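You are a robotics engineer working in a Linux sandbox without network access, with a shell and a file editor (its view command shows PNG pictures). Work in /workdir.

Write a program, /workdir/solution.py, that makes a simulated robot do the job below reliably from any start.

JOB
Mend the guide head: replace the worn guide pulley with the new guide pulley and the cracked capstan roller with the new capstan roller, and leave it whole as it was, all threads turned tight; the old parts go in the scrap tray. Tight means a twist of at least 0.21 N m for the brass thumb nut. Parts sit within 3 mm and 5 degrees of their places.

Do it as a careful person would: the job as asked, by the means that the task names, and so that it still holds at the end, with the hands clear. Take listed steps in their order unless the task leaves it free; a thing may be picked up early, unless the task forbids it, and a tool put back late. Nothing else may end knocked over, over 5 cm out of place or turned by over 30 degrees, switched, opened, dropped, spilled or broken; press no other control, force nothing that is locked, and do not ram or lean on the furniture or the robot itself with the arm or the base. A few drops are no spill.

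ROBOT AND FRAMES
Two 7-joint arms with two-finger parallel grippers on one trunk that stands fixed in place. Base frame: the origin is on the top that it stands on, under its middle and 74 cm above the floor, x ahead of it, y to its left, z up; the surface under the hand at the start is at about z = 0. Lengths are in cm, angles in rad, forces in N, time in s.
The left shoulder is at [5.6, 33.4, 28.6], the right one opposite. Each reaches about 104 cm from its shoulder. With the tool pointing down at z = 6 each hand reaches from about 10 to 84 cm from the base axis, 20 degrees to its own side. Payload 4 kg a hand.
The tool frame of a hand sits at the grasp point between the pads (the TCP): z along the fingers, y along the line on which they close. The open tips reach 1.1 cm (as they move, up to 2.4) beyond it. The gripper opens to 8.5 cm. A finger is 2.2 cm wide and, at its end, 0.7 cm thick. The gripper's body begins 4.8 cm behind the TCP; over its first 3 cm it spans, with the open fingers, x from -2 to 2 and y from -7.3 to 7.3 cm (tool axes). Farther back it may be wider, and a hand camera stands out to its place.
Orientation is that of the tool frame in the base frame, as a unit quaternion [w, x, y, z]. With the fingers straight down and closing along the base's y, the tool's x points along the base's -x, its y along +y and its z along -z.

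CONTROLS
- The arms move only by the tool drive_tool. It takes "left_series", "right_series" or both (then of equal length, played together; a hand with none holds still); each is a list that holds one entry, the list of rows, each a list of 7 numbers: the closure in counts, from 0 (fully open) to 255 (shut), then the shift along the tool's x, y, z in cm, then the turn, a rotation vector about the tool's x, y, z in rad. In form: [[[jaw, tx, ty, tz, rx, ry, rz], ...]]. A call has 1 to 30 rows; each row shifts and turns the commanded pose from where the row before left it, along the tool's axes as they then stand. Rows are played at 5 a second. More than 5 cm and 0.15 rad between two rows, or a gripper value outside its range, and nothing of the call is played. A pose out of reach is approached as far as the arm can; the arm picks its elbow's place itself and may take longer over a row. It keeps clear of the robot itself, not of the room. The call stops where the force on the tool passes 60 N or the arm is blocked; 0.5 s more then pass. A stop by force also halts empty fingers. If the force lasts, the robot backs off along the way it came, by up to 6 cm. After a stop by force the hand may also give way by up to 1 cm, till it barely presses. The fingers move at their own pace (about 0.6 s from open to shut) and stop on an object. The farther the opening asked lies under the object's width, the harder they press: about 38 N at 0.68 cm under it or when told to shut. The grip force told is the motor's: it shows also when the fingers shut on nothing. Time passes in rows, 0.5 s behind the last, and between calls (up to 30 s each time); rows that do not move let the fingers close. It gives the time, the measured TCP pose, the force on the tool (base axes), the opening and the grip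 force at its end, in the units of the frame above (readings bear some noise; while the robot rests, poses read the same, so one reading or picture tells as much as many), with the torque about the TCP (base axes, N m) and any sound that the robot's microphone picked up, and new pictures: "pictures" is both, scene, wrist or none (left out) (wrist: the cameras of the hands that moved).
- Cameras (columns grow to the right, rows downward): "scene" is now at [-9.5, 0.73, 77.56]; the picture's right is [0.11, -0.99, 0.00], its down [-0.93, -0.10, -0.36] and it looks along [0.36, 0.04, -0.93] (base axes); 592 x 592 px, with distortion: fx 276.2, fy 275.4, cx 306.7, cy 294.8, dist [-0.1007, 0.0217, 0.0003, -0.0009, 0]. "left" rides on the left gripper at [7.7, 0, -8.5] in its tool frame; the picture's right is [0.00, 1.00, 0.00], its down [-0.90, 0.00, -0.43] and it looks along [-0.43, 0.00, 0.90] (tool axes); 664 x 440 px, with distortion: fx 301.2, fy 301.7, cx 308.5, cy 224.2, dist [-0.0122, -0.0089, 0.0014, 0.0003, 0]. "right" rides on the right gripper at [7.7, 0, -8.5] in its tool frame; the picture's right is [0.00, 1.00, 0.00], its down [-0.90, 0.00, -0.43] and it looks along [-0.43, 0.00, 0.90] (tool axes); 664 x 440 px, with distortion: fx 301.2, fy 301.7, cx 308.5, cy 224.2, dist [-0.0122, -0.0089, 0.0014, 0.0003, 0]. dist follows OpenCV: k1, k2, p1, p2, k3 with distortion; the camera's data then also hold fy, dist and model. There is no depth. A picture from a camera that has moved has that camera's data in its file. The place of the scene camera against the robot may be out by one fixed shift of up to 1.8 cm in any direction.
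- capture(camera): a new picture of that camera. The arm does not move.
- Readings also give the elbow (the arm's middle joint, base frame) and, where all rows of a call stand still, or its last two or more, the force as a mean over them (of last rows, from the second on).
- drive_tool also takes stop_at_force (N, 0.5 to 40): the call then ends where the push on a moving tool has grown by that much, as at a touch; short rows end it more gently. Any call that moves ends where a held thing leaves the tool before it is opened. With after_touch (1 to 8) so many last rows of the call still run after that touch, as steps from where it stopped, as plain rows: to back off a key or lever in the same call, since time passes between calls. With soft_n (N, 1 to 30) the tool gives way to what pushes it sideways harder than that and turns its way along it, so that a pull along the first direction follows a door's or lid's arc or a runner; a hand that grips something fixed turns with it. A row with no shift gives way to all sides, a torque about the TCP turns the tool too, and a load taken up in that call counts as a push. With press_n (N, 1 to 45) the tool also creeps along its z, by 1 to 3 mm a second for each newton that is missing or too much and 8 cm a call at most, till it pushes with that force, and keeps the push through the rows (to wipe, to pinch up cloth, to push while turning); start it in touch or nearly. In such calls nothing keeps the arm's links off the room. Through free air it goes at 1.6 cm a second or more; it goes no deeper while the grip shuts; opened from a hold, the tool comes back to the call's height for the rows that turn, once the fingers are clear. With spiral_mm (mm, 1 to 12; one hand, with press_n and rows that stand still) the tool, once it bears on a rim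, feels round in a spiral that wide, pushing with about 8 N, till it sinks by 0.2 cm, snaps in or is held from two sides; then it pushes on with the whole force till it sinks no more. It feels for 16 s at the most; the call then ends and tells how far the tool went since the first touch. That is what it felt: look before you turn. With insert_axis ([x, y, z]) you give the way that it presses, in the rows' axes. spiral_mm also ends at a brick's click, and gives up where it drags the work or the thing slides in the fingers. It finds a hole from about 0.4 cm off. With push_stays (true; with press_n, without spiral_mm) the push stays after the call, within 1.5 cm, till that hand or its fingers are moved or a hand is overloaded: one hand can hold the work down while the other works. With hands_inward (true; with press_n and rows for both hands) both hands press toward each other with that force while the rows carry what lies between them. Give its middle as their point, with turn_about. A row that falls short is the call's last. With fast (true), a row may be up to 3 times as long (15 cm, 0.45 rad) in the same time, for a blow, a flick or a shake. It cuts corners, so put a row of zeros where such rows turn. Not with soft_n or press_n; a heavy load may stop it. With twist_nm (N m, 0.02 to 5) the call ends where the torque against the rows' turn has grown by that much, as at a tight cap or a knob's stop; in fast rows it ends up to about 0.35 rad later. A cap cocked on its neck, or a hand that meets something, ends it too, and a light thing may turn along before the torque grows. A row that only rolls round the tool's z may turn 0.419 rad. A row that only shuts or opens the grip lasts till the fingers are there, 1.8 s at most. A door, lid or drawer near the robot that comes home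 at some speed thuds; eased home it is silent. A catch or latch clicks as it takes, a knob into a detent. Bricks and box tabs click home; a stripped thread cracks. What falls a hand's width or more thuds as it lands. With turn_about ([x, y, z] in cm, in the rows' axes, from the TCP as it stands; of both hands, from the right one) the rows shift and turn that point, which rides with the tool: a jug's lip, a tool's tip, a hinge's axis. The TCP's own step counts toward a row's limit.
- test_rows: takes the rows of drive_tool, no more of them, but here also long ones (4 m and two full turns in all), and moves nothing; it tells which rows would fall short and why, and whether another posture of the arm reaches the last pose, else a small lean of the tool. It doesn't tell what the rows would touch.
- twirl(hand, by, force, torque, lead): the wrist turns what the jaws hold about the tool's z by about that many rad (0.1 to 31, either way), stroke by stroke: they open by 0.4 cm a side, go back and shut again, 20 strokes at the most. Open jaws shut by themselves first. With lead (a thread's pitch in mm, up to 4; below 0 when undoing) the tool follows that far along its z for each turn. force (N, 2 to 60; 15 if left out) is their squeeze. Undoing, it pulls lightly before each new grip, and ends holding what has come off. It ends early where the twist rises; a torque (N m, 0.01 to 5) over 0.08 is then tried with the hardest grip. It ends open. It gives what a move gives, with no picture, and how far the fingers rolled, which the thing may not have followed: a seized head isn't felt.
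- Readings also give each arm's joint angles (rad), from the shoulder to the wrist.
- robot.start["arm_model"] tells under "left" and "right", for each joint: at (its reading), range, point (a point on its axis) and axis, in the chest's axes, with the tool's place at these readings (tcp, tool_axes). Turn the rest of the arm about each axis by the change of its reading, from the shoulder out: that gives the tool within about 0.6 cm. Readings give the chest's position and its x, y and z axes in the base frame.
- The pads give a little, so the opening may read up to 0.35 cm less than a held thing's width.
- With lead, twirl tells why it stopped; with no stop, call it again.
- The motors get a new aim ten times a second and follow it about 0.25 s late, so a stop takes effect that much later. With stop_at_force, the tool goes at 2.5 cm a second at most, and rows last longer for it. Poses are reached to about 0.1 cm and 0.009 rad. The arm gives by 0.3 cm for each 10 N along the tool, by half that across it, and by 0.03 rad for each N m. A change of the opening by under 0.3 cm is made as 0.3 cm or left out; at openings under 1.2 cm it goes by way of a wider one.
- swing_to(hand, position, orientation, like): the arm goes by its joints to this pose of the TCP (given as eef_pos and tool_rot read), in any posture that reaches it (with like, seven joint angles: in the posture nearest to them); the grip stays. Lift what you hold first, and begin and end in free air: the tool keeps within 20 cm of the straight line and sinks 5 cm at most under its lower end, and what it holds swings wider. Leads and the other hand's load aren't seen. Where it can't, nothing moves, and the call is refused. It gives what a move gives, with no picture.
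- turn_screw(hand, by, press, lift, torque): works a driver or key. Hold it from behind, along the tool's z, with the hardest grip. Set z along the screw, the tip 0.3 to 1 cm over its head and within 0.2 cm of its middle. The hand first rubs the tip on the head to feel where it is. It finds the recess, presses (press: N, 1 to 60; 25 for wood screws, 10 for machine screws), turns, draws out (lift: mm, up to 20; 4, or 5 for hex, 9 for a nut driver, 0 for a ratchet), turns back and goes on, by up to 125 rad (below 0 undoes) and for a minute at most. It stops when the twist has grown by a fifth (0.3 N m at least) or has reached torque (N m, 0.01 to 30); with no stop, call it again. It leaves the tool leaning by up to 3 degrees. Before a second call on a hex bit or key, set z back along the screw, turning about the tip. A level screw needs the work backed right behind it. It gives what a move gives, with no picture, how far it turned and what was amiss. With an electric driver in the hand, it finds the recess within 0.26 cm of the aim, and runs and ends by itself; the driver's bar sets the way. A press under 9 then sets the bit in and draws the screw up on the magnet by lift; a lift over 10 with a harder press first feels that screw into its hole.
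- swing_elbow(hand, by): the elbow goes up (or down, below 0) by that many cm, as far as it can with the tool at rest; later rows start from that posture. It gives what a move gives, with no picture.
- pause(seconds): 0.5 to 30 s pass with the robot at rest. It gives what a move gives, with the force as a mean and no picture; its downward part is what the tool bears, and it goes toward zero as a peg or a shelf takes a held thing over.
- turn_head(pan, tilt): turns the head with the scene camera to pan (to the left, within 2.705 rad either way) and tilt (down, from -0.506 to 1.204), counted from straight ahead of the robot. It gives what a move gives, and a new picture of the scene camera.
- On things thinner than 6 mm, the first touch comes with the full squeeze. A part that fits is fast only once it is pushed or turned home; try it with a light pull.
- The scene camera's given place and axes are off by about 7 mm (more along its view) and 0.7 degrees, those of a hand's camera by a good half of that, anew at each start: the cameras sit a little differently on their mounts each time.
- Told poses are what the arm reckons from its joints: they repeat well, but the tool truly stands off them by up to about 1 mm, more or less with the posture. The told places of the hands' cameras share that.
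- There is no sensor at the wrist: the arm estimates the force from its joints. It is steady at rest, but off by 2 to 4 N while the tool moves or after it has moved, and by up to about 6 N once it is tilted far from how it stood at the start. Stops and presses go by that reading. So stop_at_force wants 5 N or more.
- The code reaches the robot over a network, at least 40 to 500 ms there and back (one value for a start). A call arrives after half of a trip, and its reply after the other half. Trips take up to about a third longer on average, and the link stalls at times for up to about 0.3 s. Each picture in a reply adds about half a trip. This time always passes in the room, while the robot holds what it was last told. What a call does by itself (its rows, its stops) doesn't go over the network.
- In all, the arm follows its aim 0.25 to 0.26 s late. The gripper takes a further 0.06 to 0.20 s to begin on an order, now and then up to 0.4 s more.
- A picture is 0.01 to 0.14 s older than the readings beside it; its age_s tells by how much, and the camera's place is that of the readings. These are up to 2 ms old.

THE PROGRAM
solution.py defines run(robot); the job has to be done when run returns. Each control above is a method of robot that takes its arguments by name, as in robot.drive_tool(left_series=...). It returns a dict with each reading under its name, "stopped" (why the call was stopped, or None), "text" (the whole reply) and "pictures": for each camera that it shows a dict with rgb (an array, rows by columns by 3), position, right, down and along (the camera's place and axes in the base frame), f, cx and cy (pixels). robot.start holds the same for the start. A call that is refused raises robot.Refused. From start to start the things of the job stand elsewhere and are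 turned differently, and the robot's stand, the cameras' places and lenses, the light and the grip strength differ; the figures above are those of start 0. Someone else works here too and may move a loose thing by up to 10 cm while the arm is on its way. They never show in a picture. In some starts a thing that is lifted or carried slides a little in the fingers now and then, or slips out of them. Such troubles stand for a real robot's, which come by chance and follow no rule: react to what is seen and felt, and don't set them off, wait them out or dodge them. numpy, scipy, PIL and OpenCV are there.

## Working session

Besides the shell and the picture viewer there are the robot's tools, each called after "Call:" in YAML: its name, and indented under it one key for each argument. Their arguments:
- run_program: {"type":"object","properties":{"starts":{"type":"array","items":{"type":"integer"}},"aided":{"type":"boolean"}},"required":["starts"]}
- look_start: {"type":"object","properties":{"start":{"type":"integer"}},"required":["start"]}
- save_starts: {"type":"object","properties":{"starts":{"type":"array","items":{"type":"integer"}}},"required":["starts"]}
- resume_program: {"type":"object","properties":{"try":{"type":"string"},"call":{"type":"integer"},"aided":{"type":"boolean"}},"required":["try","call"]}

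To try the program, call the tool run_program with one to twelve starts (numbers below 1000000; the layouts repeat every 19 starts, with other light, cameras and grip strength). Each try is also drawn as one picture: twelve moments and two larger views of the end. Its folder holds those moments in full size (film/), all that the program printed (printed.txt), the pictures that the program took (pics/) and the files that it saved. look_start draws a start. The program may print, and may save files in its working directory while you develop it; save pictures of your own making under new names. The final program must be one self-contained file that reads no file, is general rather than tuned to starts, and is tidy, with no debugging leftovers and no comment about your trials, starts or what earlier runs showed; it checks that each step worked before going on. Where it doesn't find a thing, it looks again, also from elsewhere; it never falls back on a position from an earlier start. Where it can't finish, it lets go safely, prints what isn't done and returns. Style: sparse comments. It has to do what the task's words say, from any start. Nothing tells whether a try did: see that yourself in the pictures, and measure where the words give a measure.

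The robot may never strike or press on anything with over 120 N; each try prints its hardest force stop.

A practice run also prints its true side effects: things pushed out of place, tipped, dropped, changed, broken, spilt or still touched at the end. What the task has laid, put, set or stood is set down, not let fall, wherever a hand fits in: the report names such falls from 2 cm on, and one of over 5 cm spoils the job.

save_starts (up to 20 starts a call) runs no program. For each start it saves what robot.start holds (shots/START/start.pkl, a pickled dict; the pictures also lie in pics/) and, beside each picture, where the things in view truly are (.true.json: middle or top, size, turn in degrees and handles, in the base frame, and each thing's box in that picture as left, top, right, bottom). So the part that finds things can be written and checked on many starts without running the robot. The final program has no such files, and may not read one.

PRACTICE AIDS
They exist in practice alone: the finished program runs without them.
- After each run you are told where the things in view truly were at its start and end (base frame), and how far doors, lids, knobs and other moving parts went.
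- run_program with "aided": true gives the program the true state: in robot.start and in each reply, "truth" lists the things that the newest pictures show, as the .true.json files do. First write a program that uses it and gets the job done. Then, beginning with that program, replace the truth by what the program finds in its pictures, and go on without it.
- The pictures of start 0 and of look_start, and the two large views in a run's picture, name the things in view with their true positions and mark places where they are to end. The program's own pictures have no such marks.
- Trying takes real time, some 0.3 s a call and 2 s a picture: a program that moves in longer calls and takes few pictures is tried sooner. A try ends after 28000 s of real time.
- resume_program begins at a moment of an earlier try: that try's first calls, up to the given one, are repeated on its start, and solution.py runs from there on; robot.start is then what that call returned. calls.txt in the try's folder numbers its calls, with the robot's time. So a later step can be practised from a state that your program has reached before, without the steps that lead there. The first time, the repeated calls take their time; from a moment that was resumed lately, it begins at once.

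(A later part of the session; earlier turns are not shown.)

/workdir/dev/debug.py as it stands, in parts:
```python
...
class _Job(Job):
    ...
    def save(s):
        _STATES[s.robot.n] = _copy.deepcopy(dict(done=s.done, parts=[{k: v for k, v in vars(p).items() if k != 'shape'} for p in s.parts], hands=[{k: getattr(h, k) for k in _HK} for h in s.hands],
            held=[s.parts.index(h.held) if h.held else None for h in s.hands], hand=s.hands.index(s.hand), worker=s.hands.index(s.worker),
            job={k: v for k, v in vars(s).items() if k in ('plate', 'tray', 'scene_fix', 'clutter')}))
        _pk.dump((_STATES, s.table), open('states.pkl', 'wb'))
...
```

```bash
cd /workdir; ls runs/050_start140/pics | grep png | tr '\n' ' '; grep -n "def scrap" -A75 dev/job.py
```

```text
000_left.png 000_right.png 000_scene.png 005_scene.png 009_right.png 012_right.png 014_right.png 017_right.png 019_right.png 022_right.png 025_right.png 027_right.png 030_right.png 080_right.png 087_right.png 090_right.png 135_right.png 141_right.png 143_right.png 146_right.png 155_right.png 162_right.png 164_right.png 167_right.png 177_right.png 184_right.png 186_right.png 188_right.png 190_right.png 191_right.png 194_right.png 197_right.png 199_right.png 203_right.png 210_right.png 214_right.png 216_right.png 218_right.png 221_right.png 223_right.png 233_right.png 235_right.png 239_right.png 242_right.png 245_right.png 248_right.png 250_right.png 252_right.png 255_right.png 258_right.png 260_right.png 272_right.png 274_right.png 277_right.png 280_right.png 284_right.png 287_right.png 290_right.png 293_right.png 296_right.png 298_right.png 300_right.png 303_right.png 305_right.png 307_right.png 312_right.png 319_right.png 321_right.png 324_right.png 326_right.png 328_right.png 332_right.png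 340_right.png 344_right.png 346_right.png 348_right.png 350_right.png 352_right.png 354_right.png 357_right.png 359_right.png 361_right.png 367_right.png 369_right.png 371_right.png 374_right.png 377_right.png 380_right.png 384_right.png 386_right.png 388_right.png 392_right.png 394_right.png 396_right.png 402_right.png 406_right.png 408_right.png 410_right.png 413_right.png 415_right.png 418_right.png 420_right.png 422_right.png 426_right.png 492_right.png 494_right.png 496_right.png 498_right.png 501_right.png 504_right.png 506_right.png 510_right.png 576_right.png 578_right.png 580_right.png 582_right.png 584_right.png 587_right.png 590_right.png 593_right.png 596_right.png 599_right.png 602_right.png 606_right.png 609_right.png 612_right.png 614_right.png 616_right.png 618_right.png 875:    def scrap(self, part):
876-        if not self.hand.held:
877-            self.use(self.worker)
878-        self.locate_tray()
879-        if not part.mounted and not self.hand.held:
880-            self.find(part)
881-            if self.in_tray(part) and (part.fallen or max((grip.room for grip in self.grips(part)), default=0) < 0.4):
882-                return
883-            self.pick_up(part)
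884-        self.take(part, self.plan_scrap(part)[2] if part.mounted else 0.0)
885-        self.set_down(*self.plan_scrap(part))
886-        if part.fallen:
887-            self.find(part)
888-        self.locate_tray()
889-        if not self.in_tray(part):
890-            raise Trouble('it does not lie in the tray')
891-
892-    def mount(self, part):
893-        """Slides a roller onto its pin, or the bar onto the studs."""
894-        if part.mounted:
895-            return
896-        mouth = STUD_TOP if part is self.bar else PIN_TOP
897-        height = self.bring_over(part, mouth, self.plate[2])
898-        hand, seat = self.hand, self.seat_of(part)
899-        self.log('hover', hand.pos + hand.rot @ hand.hold[0] - seat)
900-
901-        def push(force):
902-            hand.feel(np.append(hand.aim[:2], seat[2] + height - 0.5), force=force)
903-            self.log('push', hand.pos[2] - height - seat[2], hand.force, hand.reply['stopped'])
904-            return hand.pos[2] - height - seat[2]
905-
906-        # The bar would tip in the fingers if it were pushed harder while an end rests on a stud.
907-        if 0.25 < push(6) < (mouth - seat[2] - 0.4 if part is self.bar else np.inf):
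908-            push(12)
909-        self.inspect()
910-        offset, axes = hand.hold
911-        self.log('seated', hand.pos + hand.rot @ offset - seat, tilt_of(hand.rot @ axes) / DEG)
912-        if abs((hand.pos + hand.rot @ offset)[2] - seat[2]) > 0.35 \
913-                or tilt_of(hand.rot @ axes) > (2 if part is self.bar else 5) * DEG:
914-            part.jams += 1
915-            raise Trouble('it did not go home')
916-        self.release()
917-        part.mounted = self.check_seated(part)
918-        part.fallen = not part.mounted
919-        if part.fallen:
920-            raise Trouble('it is not seen on its seat')
921-
922-    def screw_on(self, nut):
923-        if not (nut.mounted and nut.raised < 0.2 and self.check_seated(nut)):
924-            self.start_thread(nut)
925-            self.spin_down(nut)
926-        self.tighten(nut)
927-        if not self.check_seated(nut):
928-            raise Trouble('it is not seen on its seat')
929-
930-    def verify(self):
931-        self.use(self.worker)
932-        self.locate_tray()
933-        for part in (self.worn, self.cracked):
934-            self.find(part)
935-            if not self.in_tray(part):
936-                self.scrap(part)
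937-        if not self.check_seated(self.bar):
938-            raise Trouble('the guide head does not look whole')
939-
940-    def recover(self):
941-        """Brings the hand up, with its part if it still has it."""
942-        hand, part = self.hand, self.hand.held
943-        if part and hand.width < hand.span - 0.6:
944-            self.note_loose()
945-            part.pos[2], part.fallen = 0, True
946-        if not hand.held:
947-            hand.set_jaws(min(hand.jaw, jaw_for(hand.width + 1.2)))
948-        if hand.stuck:
949-            hand.work_free()
950-            if hand.held:
```

```bash
cd /workdir; cat > /tmp/m.py <<'E'
import sys
from PIL import Image, ImageDraw
d=sys.argv[1]; ns=sys.argv[2:]
W,H=498,330
cols=3
im=Image.new('RGB',(W*cols,H*((len(ns)+cols-1)//cols)))
for i,n in enumerate(ns):
    p=Image.open(f'runs/{d}/pics/{n}_right.png').convert('RGB').resize((W,H))
    ImageDraw.Draw(p).text((4,4),n,fill=(255,255,0))
    im.paste(p,((i%cols)*W,(i//cols)*H))
im.save('/tmp/m.png')
E
python3 /tmp/m.py 050_start140 233 239 245 272 274 277 280 284 287 290 293 296
```

```text
(no output)
```

View /tmp/m.png

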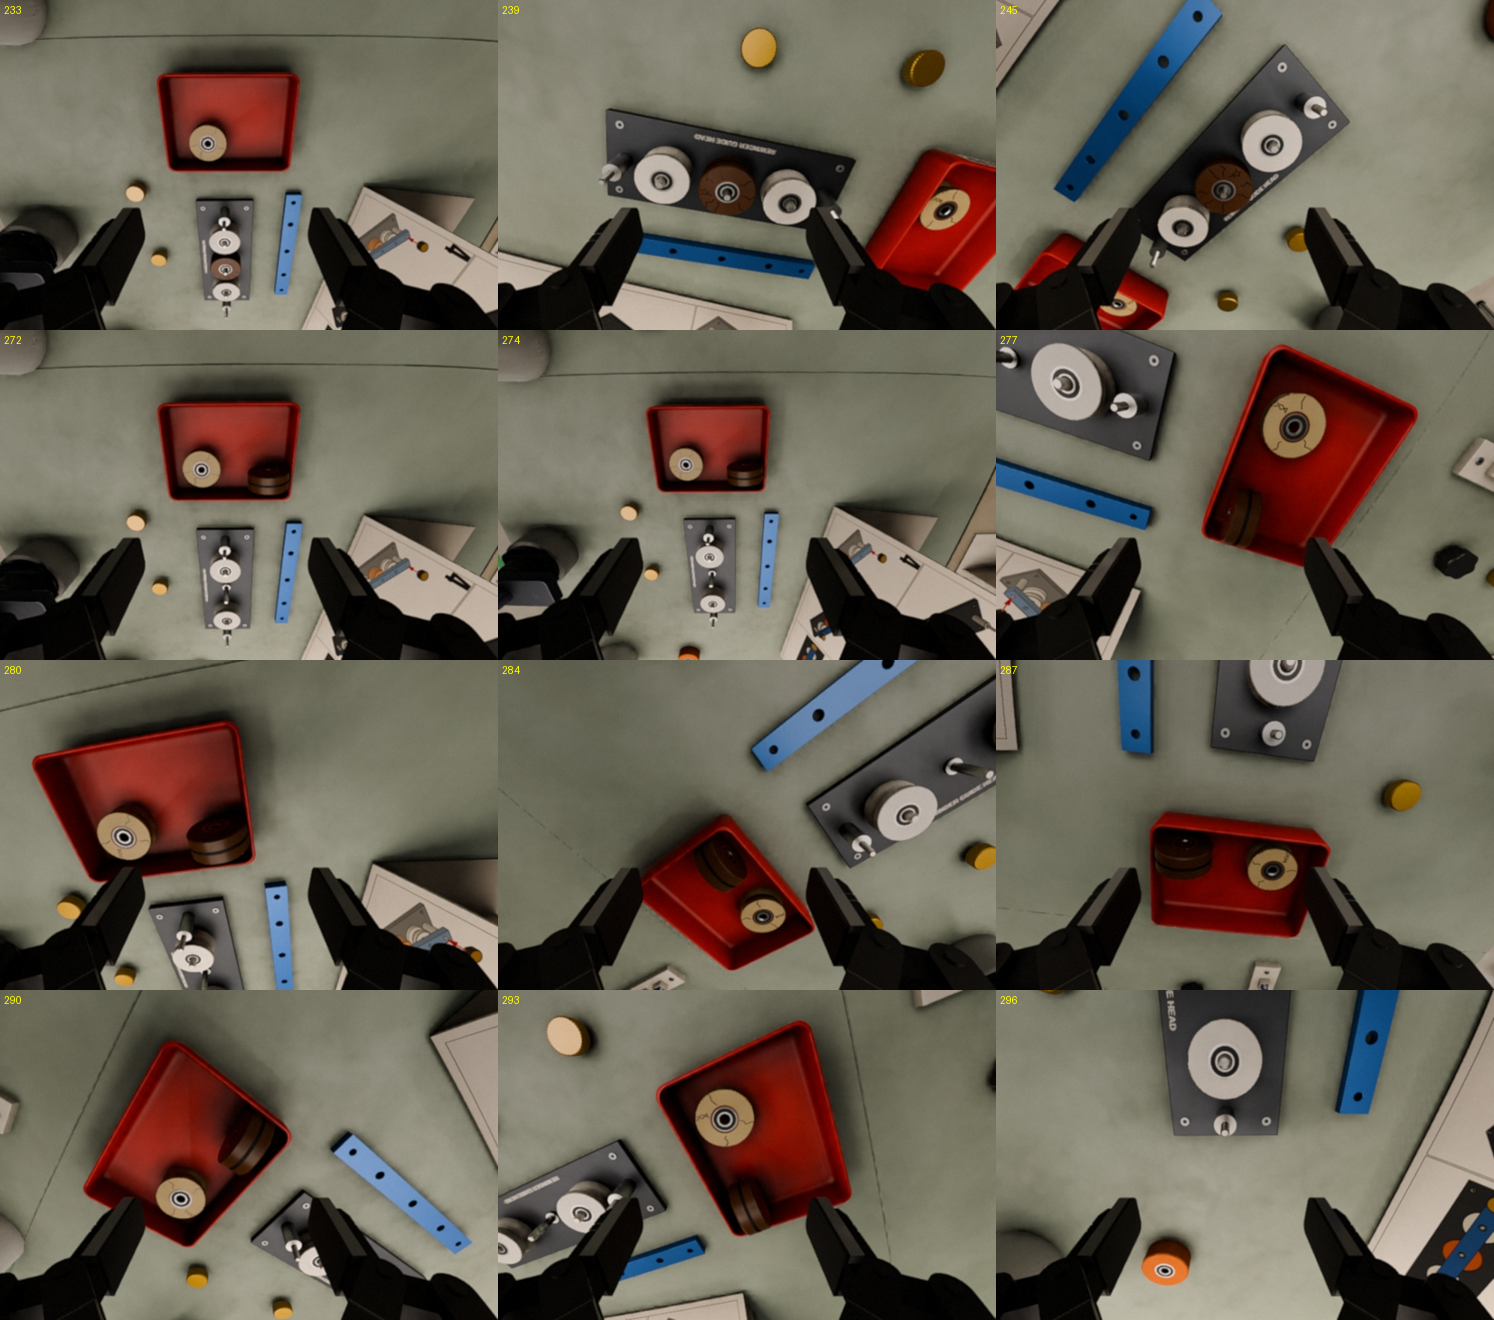

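Call:
run_program:
  starts: [146,147,148,149,150,151,152,153,154,155,156,157]

```text
start 146: the program ran to its end; ended at 912 s after 472 calls; force stops 0; side effects: none; picture: runs/051_start146/film.png
truly, at the start (base frame, cm): guide pulley middle [25.5, 5.8, 2.3], turned -90.0 degrees; capstan roller middle [26.7, -19.8, 1.1], turned 139.0 degrees; guide pulley middle [16.0, -22.7, 1.1], turned 14.0 degrees; bridge bar middle [25.5, 0.0, 4.1], turned -90.0 degrees; brass thumb nut middle [25.5, 10.0, 5.3], turned -90.0 degrees; brass thumb nut middle [25.5, -10.0, 5.3], turned -90.0 degrees; worn guide pulley middle [25.5, -5.8, 2.3], turned -90.0 degrees; cracked capstan roller middle [25.5, 0.0, 2.3], turned -90.0 degrees; scrap tray top [26.0, 24.0, 0.4], turned -90.0 degrees; leaflet middle [52.6, -10.8, 13.3], turned -78.0 degrees; guide head plate middle [25.5, 0.0, 2.7], turned -90.0 degrees; scrap tray middle [26.0, 24.0, 1.8], turned -90.0 degrees; clamp knob middle [29.0, 46.5, 1.0], turned 0.0 degrees; unpolished connector middle [19.0, 42.1, 3.6], turned -90.0 degrees; brass collar middle [29.0, 55.5, 0.6], turned 0.0 degrees; patching chart middle [84.1, -13.0, 13.3], turned 90.0 degrees
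truly, at the end (base frame, cm): guide pulley middle [25.6, 5.7, 2.3], turned -90.0 degrees; capstan roller middle [25.6, -0.1, 2.3], turned 139.0 degrees; guide pulley middle [25.7, -5.8, 2.3], turned 147.0 degrees; bridge bar middle [25.7, -0.1, 4.1], turned -90.0 degrees; brass thumb nut middle [25.6, 9.9, 5.3], turned 71.0 degrees; brass thumb nut middle [25.7, -10.1, 5.3], turned 25.0 degrees; worn guide pulley middle [23.3, 21.7, 1.5], turned -90.0 degrees; cracked capstan roller middle [28.8, 26.3, 1.5], turned -90.0 degrees; scrap tray top [26.0, 24.0, 0.4], turned -90.0 degrees; leaflet middle [51.9, 70.0, 13.3], turned -90.0 degrees; eight-way polishing jig middle [25.5, 70.0, 5.6], turned -90.0 degrees; brass collar middle [29.0, 55.5, 0.6], turned 0.0 degrees; clamp knob middle [29.0, 46.5, 1.0], turned 0.0 degrees; star clamp middle [30.0, 87.0, 1.7], turned -80.0 degrees; unpolished connector middle [19.0, 42.1, 3.6], turned -90.0 degrees
The guide head is mended.

start 147: the program ran to its end; ended at 854 s after 452 calls; force stops 0; side effects: none; picture: runs/051_start147/film.png
truly, at the start (base frame, cm): guide pulley middle [25.5, 20.8, 2.3], turned -90.0 degrees; capstan roller middle [13.2, 10.5, 1.1], turned -45.0 degrees; guide pulley middle [35.0, 18.5, 1.1], turned -158.0 degrees; bridge bar middle [25.5, 15.0, 4.1], turned -90.0 degrees; brass thumb nut middle [25.5, 25.0, 5.3], turned -90.0 degrees; brass thumb nut middle [25.5, 5.0, 5.3], turned -90.0 degrees; worn guide pulley middle [25.5, 9.2, 2.3], turned -90.0 degrees; cracked capstan roller middle [25.5, 15.0, 2.3], turned -90.0 degrees; scrap tray top [26.0, 39.0, 0.4], turned -90.0 degrees; leaflet middle [54.0, 10.9, 13.3], turned -81.0 degrees; clamp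 knob middle [29.0, 61.5, 1.0], turned 0.0 degrees; brass collar middle [29.0, 70.5, 0.6], turned 0.0 degrees; leaflet middle [51.9, 85.0, 13.3], turned -90.0 degrees; guide head plate middle [25.5, 15.0, 2.7], turned -90.0 degrees; eight-way polishing jig middle [25.5, 85.0, 5.6], turned -90.0 degrees; scrap tray middle [26.0, 39.0, 1.8], turned -90.0 degrees
truly, at the end (base frame, cm): guide pulley middle [25.4, 20.7, 2.3], turned -91.0 degrees; capstan roller middle [25.3, 14.9, 2.3], turned -45.0 degrees; guide pulley middle [25.3, 9.1, 2.3], turned -83.0 degrees; bridge bar middle [25.3, 14.9, 4.1], turned -90.0 degrees; brass thumb nut middle [25.4, 24.9, 5.3], turned 155.0 degrees; brass thumb nut middle [25.3, 4.9, 5.3], turned 70.0 degrees; worn guide pulley middle [23.4, 36.9, 1.5], turned -90.0 degrees; cracked capstan roller middle [28.7, 41.3, 1.5], turned -90.0 degrees; scrap tray top [26.0, 39.0, 0.4], turned -90.0 degrees; clamp knob middle [29.0, 61.5, 1.0], turned 0.0 degrees; brass collar middle [29.0, 70.5, 0.6], turned 0.0 degrees; unpolished connector middle [19.0, 60.3, 3.6], turned -90.0 degrees; leaflet middle [51.9, 85.0, 13.3], turned -90.0 degrees; eight-way polishing jig middle [25.5, 85.0, 5.6], turned -90.0 degrees
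screw_on brass thumb nut: it is not where it was seen
The guide head is mended.

start 148: the program ran to its end; ended at 818 s after 441 calls; force stops 0; side effects: none; picture: runs/051_start148/film.png
truly, at the start (base frame, cm): guide pulley middle [30.5, 5.8, 2.3], turned -90.0 degrees; capstan roller middle [31.8, -28.9, 1.1], turned 126.0 degrees; guide pulley middle [40.1, 8.0, 1.1], turned 165.0 degrees; bridge bar middle [30.5, 0.0, 4.1], turned -90.0 degrees; brass thumb nut middle [30.5, 10.0, 5.3], turned -90.0 degrees; brass thumb nut middle [30.5, -10.0, 5.3], turned -90.0 degrees; worn guide pulley middle [30.5, -5.8, 2.3], turned -90.0 degrees; cracked capstan roller middle [30.5, 0.0, 2.3], turned -90.0 degrees; scrap tray top [31.0, 24.0, 0.4], turned -90.0 degrees; leaflet middle [58.4, -8.9, 13.3], turned -93.0 degrees; clamp knob middle [34.0, 46.5, 1.0], turned 0.0 degrees; scrap tray middle [31.0, 24.0, 1.8], turned -90.0 degrees; guide head plate middle [30.5, 0.0, 2.7], turned -90.0 degrees; unpolished connector middle [24.0, 42.1, 3.6], turned -90.0 degrees; unpolished connector middle [24.0, 45.3, 3.6], turned -90.0 degrees; unpolished connector middle [24.0, 48.5, 3.6], turned -90.0 degrees
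truly, at the end (base frame, cm): guide pulley middle [30.4, 5.9, 2.3], turned -91.0 degrees; capstan roller middle [30.3, 0.1, 2.3], turned 127.0 degrees; guide pulley middle [30.3, -5.7, 2.3], turned -120.0 degrees; bridge bar middle [30.4, 0.1, 4.1], turned -90.0 degrees; brass thumb nut middle [30.4, 10.1, 5.3], turned 70.0 degrees; brass thumb nut middle [30.3, -9.9, 5.3], turned 51.0 degrees; worn guide pulley middle [28.3, 21.9, 1.5], turned -89.0 degrees; cracked capstan roller middle [33.6, 26.3, 1.5], turned -90.0 degrees; scrap tray top [31.0, 24.0, 0.4], turned -90.0 degrees; eight-way polishing jig middle [30.5, 70.0, 5.6], turned -90.0 degrees; unpolished connector middle [24.0, 54.9, 3.6], turned -90.0 degrees; leaflet middle [56.9, 70.0, 13.3], turned -90.0 degrees; brass collar middle [34.0, 55.5, 0.6], turned 0.0 degrees; unpolished connector middle [24.0, 51.7, 3.6], turned -90.0 degrees; unpolished connector middle [24.0, 48.5, 3.6], turned -90.0 degrees; clamp knob middle [34.0, 46.5, 1.0], turned 0.0 degrees
The guide head is mended.

start 149: the program ran to its end; ended at 931 s after 443 calls; force stops 0; side effects: none; picture: runs/051_start149/film.png
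truly, at the start (base frame, cm): guide pulley middle [25.5, 20.8, 2.3], turned -90.0 degrees; capstan roller middle [14.4, 11.3, 1.1], turned 18.0 degrees; guide pulley middle [19.7, -4.3, 1.1], turned -32.0 degrees; bridge bar middle [25.5, 15.0, 4.1], turned -90.0 degrees; brass thumb nut middle [25.5, 25.0, 5.3], turned -90.0 degrees; brass thumb nut middle [25.5, 5.0, 5.3], turned -90.0 degrees; worn guide pulley middle [25.5, 9.2, 2.3], turned -90.0 degrees; cracked capstan roller middle [25.5, 15.0, 2.3], turned -90.0 degrees; scrap tray top [26.0, 39.0, 0.4], turned -90.0 degrees; leaflet middle [48.9, 23.4, 13.3], turned -93.0 degrees; guide head plate middle [25.5, 15.0, 2.7], turned -90.0 degrees; scrap tray middle [26.0, 39.0, 1.8], turned -90.0 degrees; leaflet middle [51.9, 85.0, 13.3], turned -90.0 degrees; unpolished connector middle [19.0, 66.7, 3.6], turned -90.0 degrees; unpolished connector middle [19.0, 69.9, 3.6], turned -90.0 degrees
truly, at the end (base frame, cm): guide pulley middle [25.5, 20.9, 2.3], turned -90.0 degrees; capstan roller middle [25.4, 15.0, 2.3], turned 63.0 degrees; guide pulley middle [25.4, 9.3, 2.3], turned -33.0 degrees; bridge bar middle [25.4, 15.0, 4.1], turned -90.0 degrees; brass thumb nut middle [25.4, 25.0, 5.3], turned 79.0 degrees; brass thumb nut middle [25.4, 5.0, 5.3], turned 70.0 degrees; worn guide pulley middle [23.1, 36.8, 1.5], turned -91.0 degrees; cracked capstan roller middle [28.7, 41.3, 1.5], turned -90.0 degrees; scrap tray top [26.0, 39.0, 0.4], turned -90.0 degrees; clamp knob middle [29.0, 61.5, 1.0], turned 0.0 degrees; brass collar middle [29.0, 70.5, 0.6], turned 0.0 degrees; leaflet middle [51.9, 85.0, 13.3], turned -90.0 degrees; eight-way polishing jig middle [25.5, 85.0, 5.6], turned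 -90.0 degrees
The guide head is mended.

start 150: the program ran to its end; ended at 875 s after 443 calls; force stops 0; side effects: none; picture: runs/051_start150/film.png
truly, at the start (base frame, cm): guide pulley middle [25.5, 5.8, 2.3], turned -90.0 degrees; capstan roller middle [15.7, 0.8, 1.1], turned -11.0 degrees; guide pulley middle [31.7, -20.7, 1.1], turned 172.0 degrees; bridge bar middle [25.5, 0.0, 4.1], turned -90.0 degrees; brass thumb nut middle [25.5, 10.0, 5.3], turned -90.0 degrees; brass thumb nut middle [25.5, -10.0, 5.3], turned -90.0 degrees; worn guide pulley middle [25.5, -5.8, 2.3], turned -90.0 degrees; cracked capstan roller middle [25.5, 0.0, 2.3], turned -90.0 degrees; scrap tray top [26.0, 24.0, 0.4], turned -90.0 degrees; leaflet middle [52.7, -10.7, 13.3], turned -88.0 degrees; scrap tray middle [26.0, 24.0, 1.8], turned -90.0 degrees; guide head plate middle [25.5, 0.0, 2.7], turned -90.0 degrees; clamp knob middle [29.0, 46.5, 1.0], turned 0.0 degrees
truly, at the end (base frame, cm): guide pulley middle [25.1, 5.5, 2.3], turned -91.0 degrees; capstan roller middle [25.1, -0.3, 2.3], turned 64.0 degrees; guide pulley middle [25.1, -6.1, 2.3], turned 172.0 degrees; bridge bar middle [25.1, -0.3, 4.1], turned -90.0 degrees; brass thumb nut middle [25.2, 9.7, 5.3], turned 46.0 degrees; brass thumb nut middle [25.1, -10.3, 5.3], turned 72.0 degrees; worn guide pulley middle [23.4, 21.9, 1.5], turned -90.0 degrees; cracked capstan roller middle [28.7, 25.8, 1.5], turned -90.0 degrees; scrap tray top [26.0, 24.0, 0.4], turned -90.0 degrees; leaflet middle [51.9, 70.0, 13.3], turned -90.0 degrees; eight-way polishing jig middle [25.5, 70.0, 5.6], turned -90.0 degrees; brass collar middle [29.0, 55.5, 0.6], turned 0.0 degrees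; clamp knob middle [29.0, 46.5, 1.0], turned 0.0 degrees; unpolished connector middle [19.0, 85.1, 3.6], turned -90.0 degrees; unpolished connector middle [19.0, 42.1, 3.6], turned -90.0 degrees; unpolished connector middle [19.0, 88.3, 3.6], turned -90.0 degrees
The guide head is mended.

start 151: the program ran to its end; ended at 855 s after 484 calls; force stops 0; side effects: none; picture: runs/051_start151/film.png
truly, at the start (base frame, cm): guide pulley middle [20.5, 5.8, 2.3], turned -90.0 degrees; capstan roller middle [4.9, -23.4, 1.1], turned 88.0 degrees; guide pulley middle [33.4, -3.0, 1.1], turned 127.0 degrees; bridge bar middle [20.5, 0.0, 4.1], turned -90.0 degrees; brass thumb nut middle [20.5, 10.0, 5.3], turned -90.0 degrees; brass thumb nut middle [20.5, -10.0, 5.3], turned -90.0 degrees; worn guide pulley middle [20.5, -5.8, 2.3], turned -90.0 degrees; cracked capstan roller middle [20.5, 0.0, 2.3], turned -90.0 degrees; scrap tray top [21.0, 24.0, 0.4], turned -90.0 degrees; leaflet middle [50.6, 2.1, 13.3], turned -94.0 degrees; guide head plate middle [20.5, 0.0, 2.7], turned -90.0 degrees; patching chart middle [79.1, -13.0, 13.3], turned 90.0 degrees; clamp knob middle [24.0, 46.5, 1.0], turned 0.0 degrees; leaflet middle [46.9, 70.0, 13.3], turned -90.0 degrees; scrap tray middle [21.0, 24.0, 1.8], turned -90.0 degrees
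truly, at the end (base frame, cm): guide pulley middle [20.5, 5.5, 2.3], turned -91.0 degrees; capstan roller middle [20.4, -0.3, 2.3], turned 73.0 degrees; guide pulley middle [20.4, -6.1, 2.3], turned 95.0 degrees; bridge bar middle [20.4, -0.3, 4.1], turned -90.0 degrees; brass thumb nut middle [20.5, 9.7, 5.3], turned 125.0 degrees; brass thumb nut middle [20.4, -10.3, 5.3], turned 50.0 degrees; worn guide pulley middle [18.3, 21.7, 1.5], turned -88.0 degrees; cracked capstan roller middle [23.4, 26.2, 1.5], turned -90.0 degrees; scrap tray top [21.0, 24.0, 0.4], turned -90.0 degrees; leaflet middle [46.9, 70.0, 13.3], turned -90.0 degrees; eight-way polishing jig middle [20.5, 70.0, 5.6], turned -90.0 degrees; brass collar middle [24.0, 55.5, 0.6], turned 0.0 degrees; clamp knob middle [24.0, 46.5, 1.0], turned 0.0 degrees; star clamp middle [25.0, 87.0, 1.7], turned -80.0 degrees
mount new guide pulley: it is not where it was seen
The guide head is mended.

start 152: the program ran to its end; ended at 851 s after 442 calls; force stops 0; side effects: none; picture: runs/051_start152/film.png
truly, at the start (base frame, cm): guide pulley middle [30.5, 10.8, 2.3], turned -90.0 degrees; capstan roller middle [30.3, -11.5, 1.1], turned -94.0 degrees; guide pulley middle [44.6, -7.6, 1.1], turned 57.0 degrees; bridge bar middle [30.5, 5.0, 4.1], turned -90.0 degrees; brass thumb nut middle [30.5, 15.0, 5.3], turned -90.0 degrees; brass thumb nut middle [30.5, -5.0, 5.3], turned -90.0 degrees; worn guide pulley middle [30.5, -0.8, 2.3], turned -90.0 degrees; cracked capstan roller middle [30.5, 5.0, 2.3], turned -90.0 degrees; scrap tray top [31.0, 29.0, 0.4], turned -90.0 degrees; leaflet middle [61.6, 2.1, 13.3], turned -96.0 degrees; clamp knob middle [34.0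, 51.5, 1.0], turned 0.0 degrees; scrap tray middle [31.0, 29.0, 1.8], turned -90.0 degrees; brass collar middle [34.0, 60.5, 0.6], turned 0.0 degrees; unpolished connector middle [24.0, 47.1, 3.6], turned -90.0 degrees; unpolished connector middle [24.0, 50.3, 3.6], turned -90.0 degrees; guide head plate middle [30.5, 5.0, 2.7], turned -90.0 degrees
truly, at the end (base frame, cm): guide pulley middle [30.2, 10.4, 2.3], turned -90.0 degrees; capstan roller middle [30.2, 4.6, 2.3], turned -94.0 degrees; guide pulley middle [30.2, -1.2, 2.3], turned 14.0 degrees; bridge bar middle [30.2, 4.6, 4.1], turned -90.0 degrees; brass thumb nut middle [30.2, 14.6, 5.3], turned 73.0 degrees; brass thumb nut middle [30.1, -5.4, 5.3], turned 54.0 degrees; worn guide pulley middle [28.3, 26.8, 1.5], turned -91.0 degrees; cracked capstan roller middle [33.7, 31.3, 1.5], turned -91.0 degrees; scrap tray top [31.0, 29.0, 0.4], turned -90.0 degrees; unpolished connector middle [24.0, 59.9, 3.6], turned -90.0 degrees; unpolished connector middle [24.0, 56.7, 3.6], turned -90.0 degrees; brass collar middle [34.0, 60.5, 0.6], turned 0.0 degrees; unpolished connector middle [24.0, 53.5, 3.6], turned -90.0 degrees; leaflet middle [56.9, 75.0, 13.3], turned -90.0 degrees; unpolished connector middle [24.0, 50.3, 3.6], turned -90.0 degrees; clamp knob middle [34.0, 51.5, 1.0], turned 0.0 degrees
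The guide head is mended.

start 153: the program ran to its end; ended at 1119 s after 533 calls; force stops 0; side effects: none; picture: runs/051_start153/film.png
truly, at the start (base frame, cm): guide pulley middle [30.5, 15.8, 2.3], turned -90.0 degrees; capstan roller middle [28.2, -24.4, 1.1], turned -176.0 degrees; guide pulley middle [16.7, -15.9, 1.1], turned 55.0 degrees; bridge bar middle [30.5, 10.0, 4.1], turned -90.0 degrees; brass thumb nut middle [30.5, 20.0, 5.3], turned -90.0 degrees; brass thumb nut middle [30.5, 0.0, 5.3], turned -90.0 degrees; worn guide pulley middle [30.5, 4.2, 2.3], turned -90.0 degrees; cracked capstan roller middle [30.5, 10.0, 2.3], turned -90.0 degrees; scrap tray top [31.0, 34.0, 0.4], turned -90.0 degrees; guide head plate middle [30.5, 10.0, 2.7], turned -90.0 degrees; leaflet middle [60.5, 2.3, 13.3], turned -78.0 degrees; scrap tray middle [31.0, 34.0, 1.8], turned -90.0 degrees; clamp knob middle [34.0, 56.5, 1.0], turned 0.0 degrees; brass collar middle [34.0, 65.5, 0.6], turned 0.0 degrees
truly, at the end (base frame, cm): guide pulley middle [30.5, 15.5, 2.3], turned -90.0 degrees; capstan roller middle [30.5, 9.7, 2.3], turned -176.0 degrees; guide pulley middle [30.5, 3.9, 2.3], turned 83.0 degrees; bridge bar middle [30.5, 9.6, 4.1], turned -90.0 degrees; brass thumb nut middle [30.5, 19.7, 5.3], turned 75.0 degrees; brass thumb nut middle [30.5, -0.3, 5.3], turned 59.0 degrees; worn guide pulley middle [28.3, 31.7, 1.5], turned -90.0 degrees; cracked capstan roller middle [33.7, 36.4, 1.5], turned -91.0 degrees; scrap tray top [31.0, 34.0, 0.4], turned -90.0 degrees; unpolished connector middle [24.0, 61.7, 3.6], turned -90.0 degrees; unpolished connector middle [24.0, 58.5, 3.6], turned -90.0 degrees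; brass collar middle [34.0, 65.5, 0.6], turned 0.0 degrees; unpolished connector middle [24.0, 55.3, 3.6], turned -90.0 degrees; clamp knob middle [34.0, 56.5, 1.0], turned 0.0 degrees; unpolished connector middle [24.0, 52.1, 3.6], turned -90.0 degrees; eight-way polishing jig middle [30.5, 80.0, 5.6], turned -90.0 degrees
mount new guide pulley: it is not where it was seen
screw_on brass thumb nut: the thread did not catch
screw_on brass thumb nut: the thread did not catch
The guide head is mended.

start 154: the program ran to its end; ended at 1051 s after 508 calls; force stops 0; side effects: none; picture: runs/051_start154/film.png
truly, at the start (base frame, cm): guide pulley middle [30.5, 15.8, 2.3], turned -90.0 degrees; capstan roller middle [29.3, -12.0, 1.1], turned -62.0 degrees; guide pulley middle [40.3, -11.8, 1.1], turned 30.0 degrees; bridge bar middle [30.5, 10.0, 4.1], turned -90.0 degrees; brass thumb nut middle [30.5, 20.0, 5.3], turned -90.0 degrees; brass thumb nut middle [30.5, 0.0, 5.3], turned -90.0 degrees; worn guide pulley middle [30.5, 4.2, 2.3], turned -90.0 degrees; cracked capstan roller middle [30.5, 10.0, 2.3], turned -90.0 degrees; scrap tray top [31.0, 34.0, 0.4], turned -90.0 degrees; guide head plate middle [30.5, 10.0, 2.7], turned -90.0 degrees; leaflet middle [54.2, 17.0, 13.3], turned -98.0 degrees; clamp knob middle [34.0, 56.5, 1.0], turned 0.0 degrees; scrap tray middle [31.0, 34.0, 1.8], turned -90.0 degrees; unpolished connector middle [24.0, 52.1, 3.6], turned -90.0 degrees; unpolished connector middle [24.0, 55.3, 3.6], turned -90.0 degrees; unpolished connector middle [24.0, 58.5, 3.6], turned -90.0 degrees
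truly, at the end (base frame, cm): guide pulley middle [30.3, 15.3, 2.3], turned -90.0 degrees; capstan roller middle [30.3, 9.5, 2.3], turned -62.0 degrees; guide pulley middle [30.3, 3.7, 2.3], turned 15.0 degrees; bridge bar middle [30.2, 9.5, 4.1], turned -90.0 degrees; brass thumb nut middle [30.3, 19.5, 5.3], turned 49.0 degrees; brass thumb nut middle [30.3, -0.5, 5.3], turned 29.0 degrees; worn guide pulley middle [28.3, 31.8, 1.5], turned 64.0 degrees; cracked capstan roller middle [33.6, 36.3, 1.5], turned -90.0 degrees; scrap tray top [31.0, 34.0, 0.4], turned -90.0 degrees; unpolished connector middle [24.0, 64.9, 3.6], turned -90.0 degrees; unpolished connector middle [24.0, 61.7, 3.6], turned -90.0 degrees; unpolished connector middle [24.0, 58.5, 3.6], turned -90.0 degrees; brass collar middle [34.0, 65.5, 0.6], turned 0.0 degrees; unpolished connector middle [24.0, 55.3, 3.6], turned -90.0 degrees; clamp knob middle [34.0, 56.5, 1.0], turned 0.0 degrees; unpolished connector middle [24.0, 52.1, 3.6], turned -90.0 degrees
scrap worn guide pulley: it slipped out of the fingers
The guide head is mended.

start 155: the program ran to its end; ended at 890 s after 469 calls; force stops 0; side effects: none; picture: runs/051_start155/film.png
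truly, at the start (base frame, cm): guide pulley middle [30.5, 20.8, 2.3], turned -90.0 degrees; capstan roller middle [18.2, -4.0, 1.1], turned -36.0 degrees; guide pulley middle [18.1, -12.5, 1.1], turned -146.0 degrees; bridge bar middle [30.5, 15.0, 4.1], turned -90.0 degrees; brass thumb nut middle [30.5, 25.0, 5.3], turned -90.0 degrees; brass thumb nut middle [30.5, 5.0, 5.3], turned -90.0 degrees; worn guide pulley middle [30.5, 9.2, 2.3], turned -90.0 degrees; cracked capstan roller middle [30.5, 15.0, 2.3], turned -90.0 degrees; scrap tray top [31.0, 39.0, 0.4], turned -90.0 degrees; clamp knob middle [34.0, 61.5, 1.0], turned 0.0 degrees; leaflet middle [55.7, 12.3, 13.3], turned -78.0 degrees; brass collar middle [34.0, 70.5, 0.6], turned 0.0 degrees; guide head plate middle [30.5, 15.0, 2.7], turned -90.0 degrees; unpolished connector middle [24.0, 57.1, 3.6], turned -90.0 degrees; unpolished connector middle [24.0, 60.3, 3.6], turned -90.0 degrees; leaflet middle [56.9, 85.0, 13.3], turned -90.0 degrees
truly, at the end (base frame, cm): guide pulley middle [30.3, 20.5, 2.3], turned -90.0 degrees; capstan roller middle [30.3, 14.7, 2.3], turned -50.0 degrees; guide pulley middle [30.3, 8.9, 2.3], turned -162.0 degrees; bridge bar middle [30.3, 14.7, 4.1], turned -90.0 degrees; brass thumb nut middle [30.4, 24.7, 5.3], turned 92.0 degrees; brass thumb nut middle [30.3, 4.7, 5.3], turned 65.0 degrees; worn guide pulley middle [28.4, 36.7, 1.5], turned -90.0 degrees; cracked capstan roller middle [33.8, 41.1, 1.5], turned -90.0 degrees; scrap tray top [31.0, 39.0, 0.4], turned -90.0 degrees; unpolished connector middle [24.0, 66.7, 3.6], turned -90.0 degrees; unpolished connector middle [24.0, 63.5, 3.6], turned -90.0 degrees; unpolished connector middle [24.0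, 60.3, 3.6], turned -90.0 degrees; clamp knob middle [34.0, 61.5, 1.0], turned 0.0 degrees; unpolished connector middle [24.0, 57.1, 3.6], turned -90.0 degrees; brass collar middle [34.0, 70.5, 0.6], turned 0.0 degrees; eight-way polishing jig middle [30.5, 85.0, 5.6], turned -90.0 degrees
The guide head is mended.

start 156: the program ran to its end; ended at 884 s after 444 calls; force stops 0; side effects: none; picture: runs/051_start156/film.png
truly, at the start (base frame, cm): guide pulley middle [25.5, 20.8, 2.3], turned -90.0 degrees; capstan roller middle [27.7, -3.4, 1.1], turned 33.0 degrees; guide pulley middle [13.4, 6.1, 1.1], turned 121.0 degrees; bridge bar middle [25.5, 15.0, 4.1], turned -90.0 degrees; brass thumb nut middle [25.5, 25.0, 5.3], turned -90.0 degrees; brass thumb nut middle [25.5, 5.0, 5.3], turned -90.0 degrees; worn guide pulley middle [25.5, 9.2, 2.3], turned -90.0 degrees; cracked capstan roller middle [25.5, 15.0, 2.3], turned -90.0 degrees; scrap tray top [26.0, 39.0, 0.4], turned -90.0 degrees; guide head plate middle [25.5, 15.0, 2.7], turned -90.0 degrees; leaflet middle [55.0, 24.3, 13.3], turned -82.0 degrees; clamp knob middle [29.0, 61.5, 1.0], turned 0.0 degrees; leaflet middle [51.9, 85.0, 13.3], turned -90.0 degrees; brass collar middle [29.0, 70.5, 0.6], turned 0.0 degrees; unpolished connector middle [19.0, 69.9, 3.6], turned -90.0 degrees; scrap tray middle [26.0, 39.0, 1.8], turned -90.0 degrees
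truly, at the end (base frame, cm): guide pulley middle [25.5, 20.9, 2.3], turned -90.0 degrees; capstan roller middle [25.5, 15.0, 2.3], turned 33.0 degrees; guide pulley middle [25.5, 9.2, 2.3], turned 151.0 degrees; bridge bar middle [25.5, 15.1, 4.1], turned -90.0 degrees; brass thumb nut middle [25.4, 25.1, 5.3], turned 50.0 degrees; brass thumb nut middle [25.5, 5.1, 5.3], turned 70.0 degrees; worn guide pulley middle [23.4, 36.9, 1.5], turned -90.0 degrees; cracked capstan roller middle [28.8, 41.1, 1.5], turned -91.0 degrees; scrap tray top [26.0, 39.0, 0.4], turned -90.0 degrees; clamp knob middle [29.0, 61.5, 1.0], turned 0.0 degrees; brass collar middle [29.0, 70.5, 0.6], turned 0.0 degrees; leaflet middle [51.9, 85.0, 13.3], turned -90.0 degrees; eight-way polishing jig middle [25.5, 85.0, 5.6], turned -90.0 degrees
The guide head is mended.

start 157: the program ran to its end; ended at 852 s after 463 calls; force stops 0; side effects: none; picture: runs/051_start157/film.png
truly, at the start (base frame, cm): guide pulley middle [30.5, 0.8, 2.3], turned -90.0 degrees; capstan roller middle [41.6, -6.9, 1.1], turned 117.0 degrees; guide pulley middle [25.8, -21.5, 1.1], turned -26.0 degrees; bridge bar middle [30.5, -5.0, 4.1], turned -90.0 degrees; brass thumb nut middle [30.5, 5.0, 5.3], turned -90.0 degrees; brass thumb nut middle [30.5, -15.0, 5.3], turned -90.0 degrees; worn guide pulley middle [30.5, -10.8, 2.3], turned -90.0 degrees; cracked capstan roller middle [30.5, -5.0, 2.3], turned -90.0 degrees; scrap tray top [31.0, 19.0, 0.4], turned -90.0 degrees; leaflet middle [61.3, 1.0, 13.3], turned -96.0 degrees; scrap tray middle [31.0, 19.0, 1.8], turned -90.0 degrees; guide head plate middle [30.5, -5.0, 2.7], turned -90.0 degrees; unpolished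 connector middle [24.0, 37.1, 3.6], turned -90.0 degrees; clamp knob middle [34.0, 41.5, 1.0], turned 0.0 degrees; unpolished connector middle [24.0, 40.3, 3.6], turned -90.0 degrees
truly, at the end (base frame, cm): guide pulley middle [30.5, 0.5, 2.3], turned -91.0 degrees; capstan roller middle [30.5, -5.3, 2.3], turned 163.0 degrees; guide pulley middle [30.4, -11.2, 2.3], turned -26.0 degrees; bridge bar middle [30.5, -5.4, 4.1], turned -90.0 degrees; brass thumb nut middle [30.5, 4.7, 5.3], turned 66.0 degrees; brass thumb nut middle [30.4, -15.3, 5.3], turned 56.0 degrees; worn guide pulley middle [28.3, 16.8, 1.5], turned -90.0 degrees; cracked capstan roller middle [33.8, 21.2, 1.5], turned -90.0 degrees; scrap tray top [31.0, 19.0, 0.4], turned -90.0 degrees; eight-way polishing jig middle [30.5, 65.0, 5.6], turned -90.0 degrees; leaflet middle [56.9, 65.0, 13.3], turned -90.0 degrees; unpolished connector middle [24.0, 49.9, 3.6], turned -90.0 degrees; brass collar middle [34.0, 50.5, 0.6], turned 0.0 degrees; unpolished connector middle [24.0, 46.7, 3.6], turned -90.0 degrees; star clamp middle [35.0, 82.0, 1.7], turned -80.0 degrees; unpolished connector middle [24.0, 43.5, 3.6], turned -90.0 degrees
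The guide head is mended.
```

```bash
cd /workdir; grep -n "def " dev/job.py | sed -n 1,200p; grep -n "def tighten" -A60 dev/job.py; grep -n "def spin_down" -A45 dev/job.py
```

```text
19:    def __init__(self, name, shape, colour, seat, mounted):
25:    def may_look(self, colour):
30:def box_gap(points, origin, turn, half, radius):
36:def hand_balls(opening):
45:def grasp_point(shape, origin, axes, rot):
55:def turned_like(axes, before):
60:def span_of(shape, axes, rot):
65:def resting_leans(shape, axes):
81:    def __init__(self, robot):
99:    def seat_of(self, part):
102:    def pose_of(self, part):
105:    def others(self, part):
110:    def tray_gap(self, points):
113:    def plate_gap(self, points):
116:    def floor_at(self, point):
119:    def room_at(self, points):
125:        def read(room, xy):
132:    def room_for(self, pos, rot):
137:    def on_bench(self, point):
142:    def has_room(self, pos, rot):
148:    def clearance(self, points, radii, but):
166:    def use(self, hand):
174:    def use_nearest(self, point, reach):
179:    def overview(self, pan=0.0, tilt=1.2):
182:    def look_over(self, point, height=LOOK, wrist=None):
194:    def look_from(self, spot, yaw, lean=0.0):
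200:    def stands(self, point, height):
209:    def look_round(self, point, height):
226:    def survey(self):
240:    def confirm_plate(self, guess):
253:    def end_view(self, end):
258:    def calibrate(self):
275:    def tell_pulleys_apart(self, views):
285:    def map_table(self, scene):
304:    def seek_tray(self, view, centre, reach):
319:    def hints(self, view, part):
343:    def belongs_to_other(self, view, point, part, colour, within):
349:    def spot(self, view, part, centre, reach):
370:    def study(self, part, point, reach):
400:    def has_colour(self, views, part, fit):
405:    def find(self, part):
407:        def places():
436:    def note_neighbours(self, part):
443:    def measure_plate(self, part):
460:    def inspect(self, tilt=0.1):
466:        def fit(slide, depth):
482:    def check_seated(self, part):
497:    def grip(self, part, origin, axes):
506:    def note_loose(self):
513:    def release(self):
519:    def bearing_of(self, part):
527:    def grips(self, part):
548:    def grasp_pose(self, part, grip):
553:    def choose_grip(self, part):
562:    def grasp(self, part, grip):
567:        def look_again(allowed):
595:    def is_back(self, part):
606:    def pick_up(self, part):
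619:    def lift_off(self, part, lean=0.0):
637:    def descend_to(self, point, yaw, lean, clear):
645:    def free_spots(self, part, leans):
667:    def put_aside(self):
674:    def set_down(self, spot, yaw, lean):
698:    def take(self, part, lean=0.0):
709:    def can_work(self):
713:    def bring_over(self, part, height, yaw):
747:    def rewind(self, point, stroke):
757:    def is_caught(self):
768:    def unscrew(self, nut):
791:    def start_thread(self, nut):
808:    def regrip(self, nut, stroke):
814:    def spin_down(self, nut):
822:    def tighten(self, nut):
841:    def set_aside(self, part):
853:    def plan_scrap(self, part):
867:    def locate_tray(self):
871:    def in_tray(self, part):
875:    def scrap(self, part):
892:    def mount(self, part):
901:        def push(force):
922:    def screw_on(self, nut):
930:    def verify(self):
940:    def recover(self):
955:    def persist(self, step, *parts, tries=12):
965:    def log(self, *what):
968:    def steps(self):
980:    def withdraw(self):
986:    def run(self):
1003:def run(robot):
822:    def tighten(self, nut):
823-        """Turns on till stroke after stroke is stopped by the twist. Each follows through only a little:
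824-        the pads slip before the thread comes to harm, but a long roll could drag the guide head round."""
825-        hand, firm = self.hand, []
826-        for _ in range(12):
827-            self.regrip(nut, 110 * DEG)
828-            self.log('regripped', (yaw := hand.attitude()[0]) / DEG)
829-            firm.append(bool(hand.drive(hand.roll(-80 * DEG, per_row=0.1), twist_nm=TIGHT)))
830-            self.log('test', wrap(yaw - hand.attitude()[0]) / DEG, hand.pos - self.seat_of(nut), hand.moment[2], firm[-1])
831-            if firm[-1]:
832-                hand.drive(hand.roll(-30 * DEG, per_row=0.1), twist_nm=MOST_TWIST)
833-                self.log('  on to', wrap(yaw - hand.attitude()[0]) / DEG, hand.moment[2])
834-            if sum(firm[-5:]) >= 4:
835-                hand.set_jaws(jaw_for(NUT.width + 1.4))
836-                return hand.rise()
837-        raise Trouble('it does not come tight')
838-
839-    # ---- The steps of the job
840-
841-    def set_aside(self, part):
842-        if not part.mounted and not self.hand.held:
843-            self.find(part)
844-            ends = part.pos + np.outer((-1, 0, 1), part.axes[:, 0]) * part.shape.half[0]
845-            if not part.fallen and min(*self.plate_gap(ends), *self.tray_gap(ends)) > part.shape.radius + 1:
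846-                return
847-            self.pick_up(part)
848-        self.take(part)
849-        self.put_aside()
850-        if part.fallen:
851-            raise Trouble('it is not seen where it was put')
852-
853-    def plan_scrap(self, part):
854-        """A free place in the tray, with the yaw and the least lean that reach it."""
855-        hand = self.hand
856-        spots = placed(self.tray, [(x, y, TRAY_FLOOR) for x in (-2.7, 2.7) for y in (-2.2, 2.2)])
857-        others = [other.pos for other in self.others(part) if not other.mounted and self.tray_gap(other.pos) < 0]
858-        spot = max(spots, key=lambda at: min((np.linalg.norm(at - pos) for pos in others), default=-hand.radius(at)))
859-        yaw = min(self.tray[2] + np.array([-90, 90]) * DEG, key=lambda yaw: abs(hand.wrist_for(spot, yaw)))
860-        for lean in np.array([0, 12, -12, 22, -22, 30, -30]) * DEG:
861-            rot = tool_axes(yaw, lean)
862-            point = grasp_point(part.shape, spot, np.eye(3), rot)
863-            if 26 < hand.radius(point - HAND_LENGTH * rot[:, 2]) < 69 and hand.reaches(hand.route(point, yaw, lean)):
864-                return spot, yaw, lean
865-        raise Trouble('the tray is out of reach')
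866-
867-    def locate_tray(self):
868-        if not any(self.seek_tray(self.look_over(self.tray, height), self.tray, 24) for height in (LOOK + 2, 30)):
869-            raise Trouble('the scrap tray was not found')
870-
871-    def in_tray(self, part):
872-        middle = middle_of(part.shape, part.pos, part.axes)
873-        return self.tray_gap(middle) < -1.0 and middle[2] < TRAY.height + 1
874-
875-    def scrap(self, part):
876-        if not self.hand.held:
877-            self.use(self.worker)
878-        self.locate_tray()
879-        if not part.mounted and not self.hand.held:
880-            self.find(part)
881-            if self.in_tray(part) and (part.fallen or max((grip.room for grip in self.grips(part)), default=0) < 0.4):
882-                return
814:    def spin_down(self, nut):
815-        while nut.raised > STROKE * LEAD:
816-            self.regrip(nut, STROKE)
817-            if self.hand.drive(self.hand.roll(-STROKE, -STROKE * LEAD)):
818-                raise Trouble('the wrist was stopped')
819-            nut.raised -= STROKE * LEAD
820-            self.log('spin', self.hand.pos - self.seat_of(nut), self.hand.force, self.hand.reply['right_elbow'], self.hand.reply['right_grip_force'])
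821-
822-    def tighten(self, nut):
823-        """Turns on till stroke after stroke is stopped by the twist. Each follows through only a little:
824-        the pads slip before the thread comes to harm, but a long roll could drag the guide head round."""
825-        hand, firm = self.hand, []
826-        for _ in range(12):
827-            self.regrip(nut, 110 * DEG)
828-            self.log('regripped', (yaw := hand.attitude()[0]) / DEG)
829-            firm.append(bool(hand.drive(hand.roll(-80 * DEG, per_row=0.1), twist_nm=TIGHT)))
830-            self.log('test', wrap(yaw - hand.attitude()[0]) / DEG, hand.pos - self.seat_of(nut), hand.moment[2], firm[-1])
831-            if firm[-1]:
832-                hand.drive(hand.roll(-30 * DEG, per_row=0.1), twist_nm=MOST_TWIST)
833-                self.log('  on to', wrap(yaw - hand.attitude()[0]) / DEG, hand.moment[2])
834-            if sum(firm[-5:]) >= 4:
835-                hand.set_jaws(jaw_for(NUT.width + 1.4))
836-                return hand.rise()
837-        raise Trouble('it does not come tight')
838-
839-    # ---- The steps of the job
840-
841-    def set_aside(self, part):
842-        if not part.mounted and not self.hand.held:
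843-            self.find(part)
844-            ends = part.pos + np.outer((-1, 0, 1), part.axes[:, 0]) * part.shape.half[0]
845-            if not part.fallen and min(*self.plate_gap(ends), *self.tray_gap(ends)) > part.shape.radius + 1:
846-                return
847-            self.pick_up(part)
848-        self.take(part)
849-        self.put_aside()
850-        if part.fallen:
851-            raise Trouble('it is not seen where it was put')
852-
853-    def plan_scrap(self, part):
854-        """A free place in the tray, with the yaw and the least lean that reach it."""
855-        hand = self.hand
856-        spots = placed(self.tray, [(x, y, TRAY_FLOOR) for x in (-2.7, 2.7) for y in (-2.2, 2.2)])
857-        others = [other.pos for other in self.others(part) if not other.mounted and self.tray_gap(other.pos) < 0]
858-        spot = max(spots, key=lambda at: min((np.linalg.norm(at - pos) for pos in others), default=-hand.radius(at)))
859-        yaw = min(self.tray[2] + np.array([-90, 90]) * DEG, key=lambda yaw: abs(hand.wrist_for(spot, yaw)))
```

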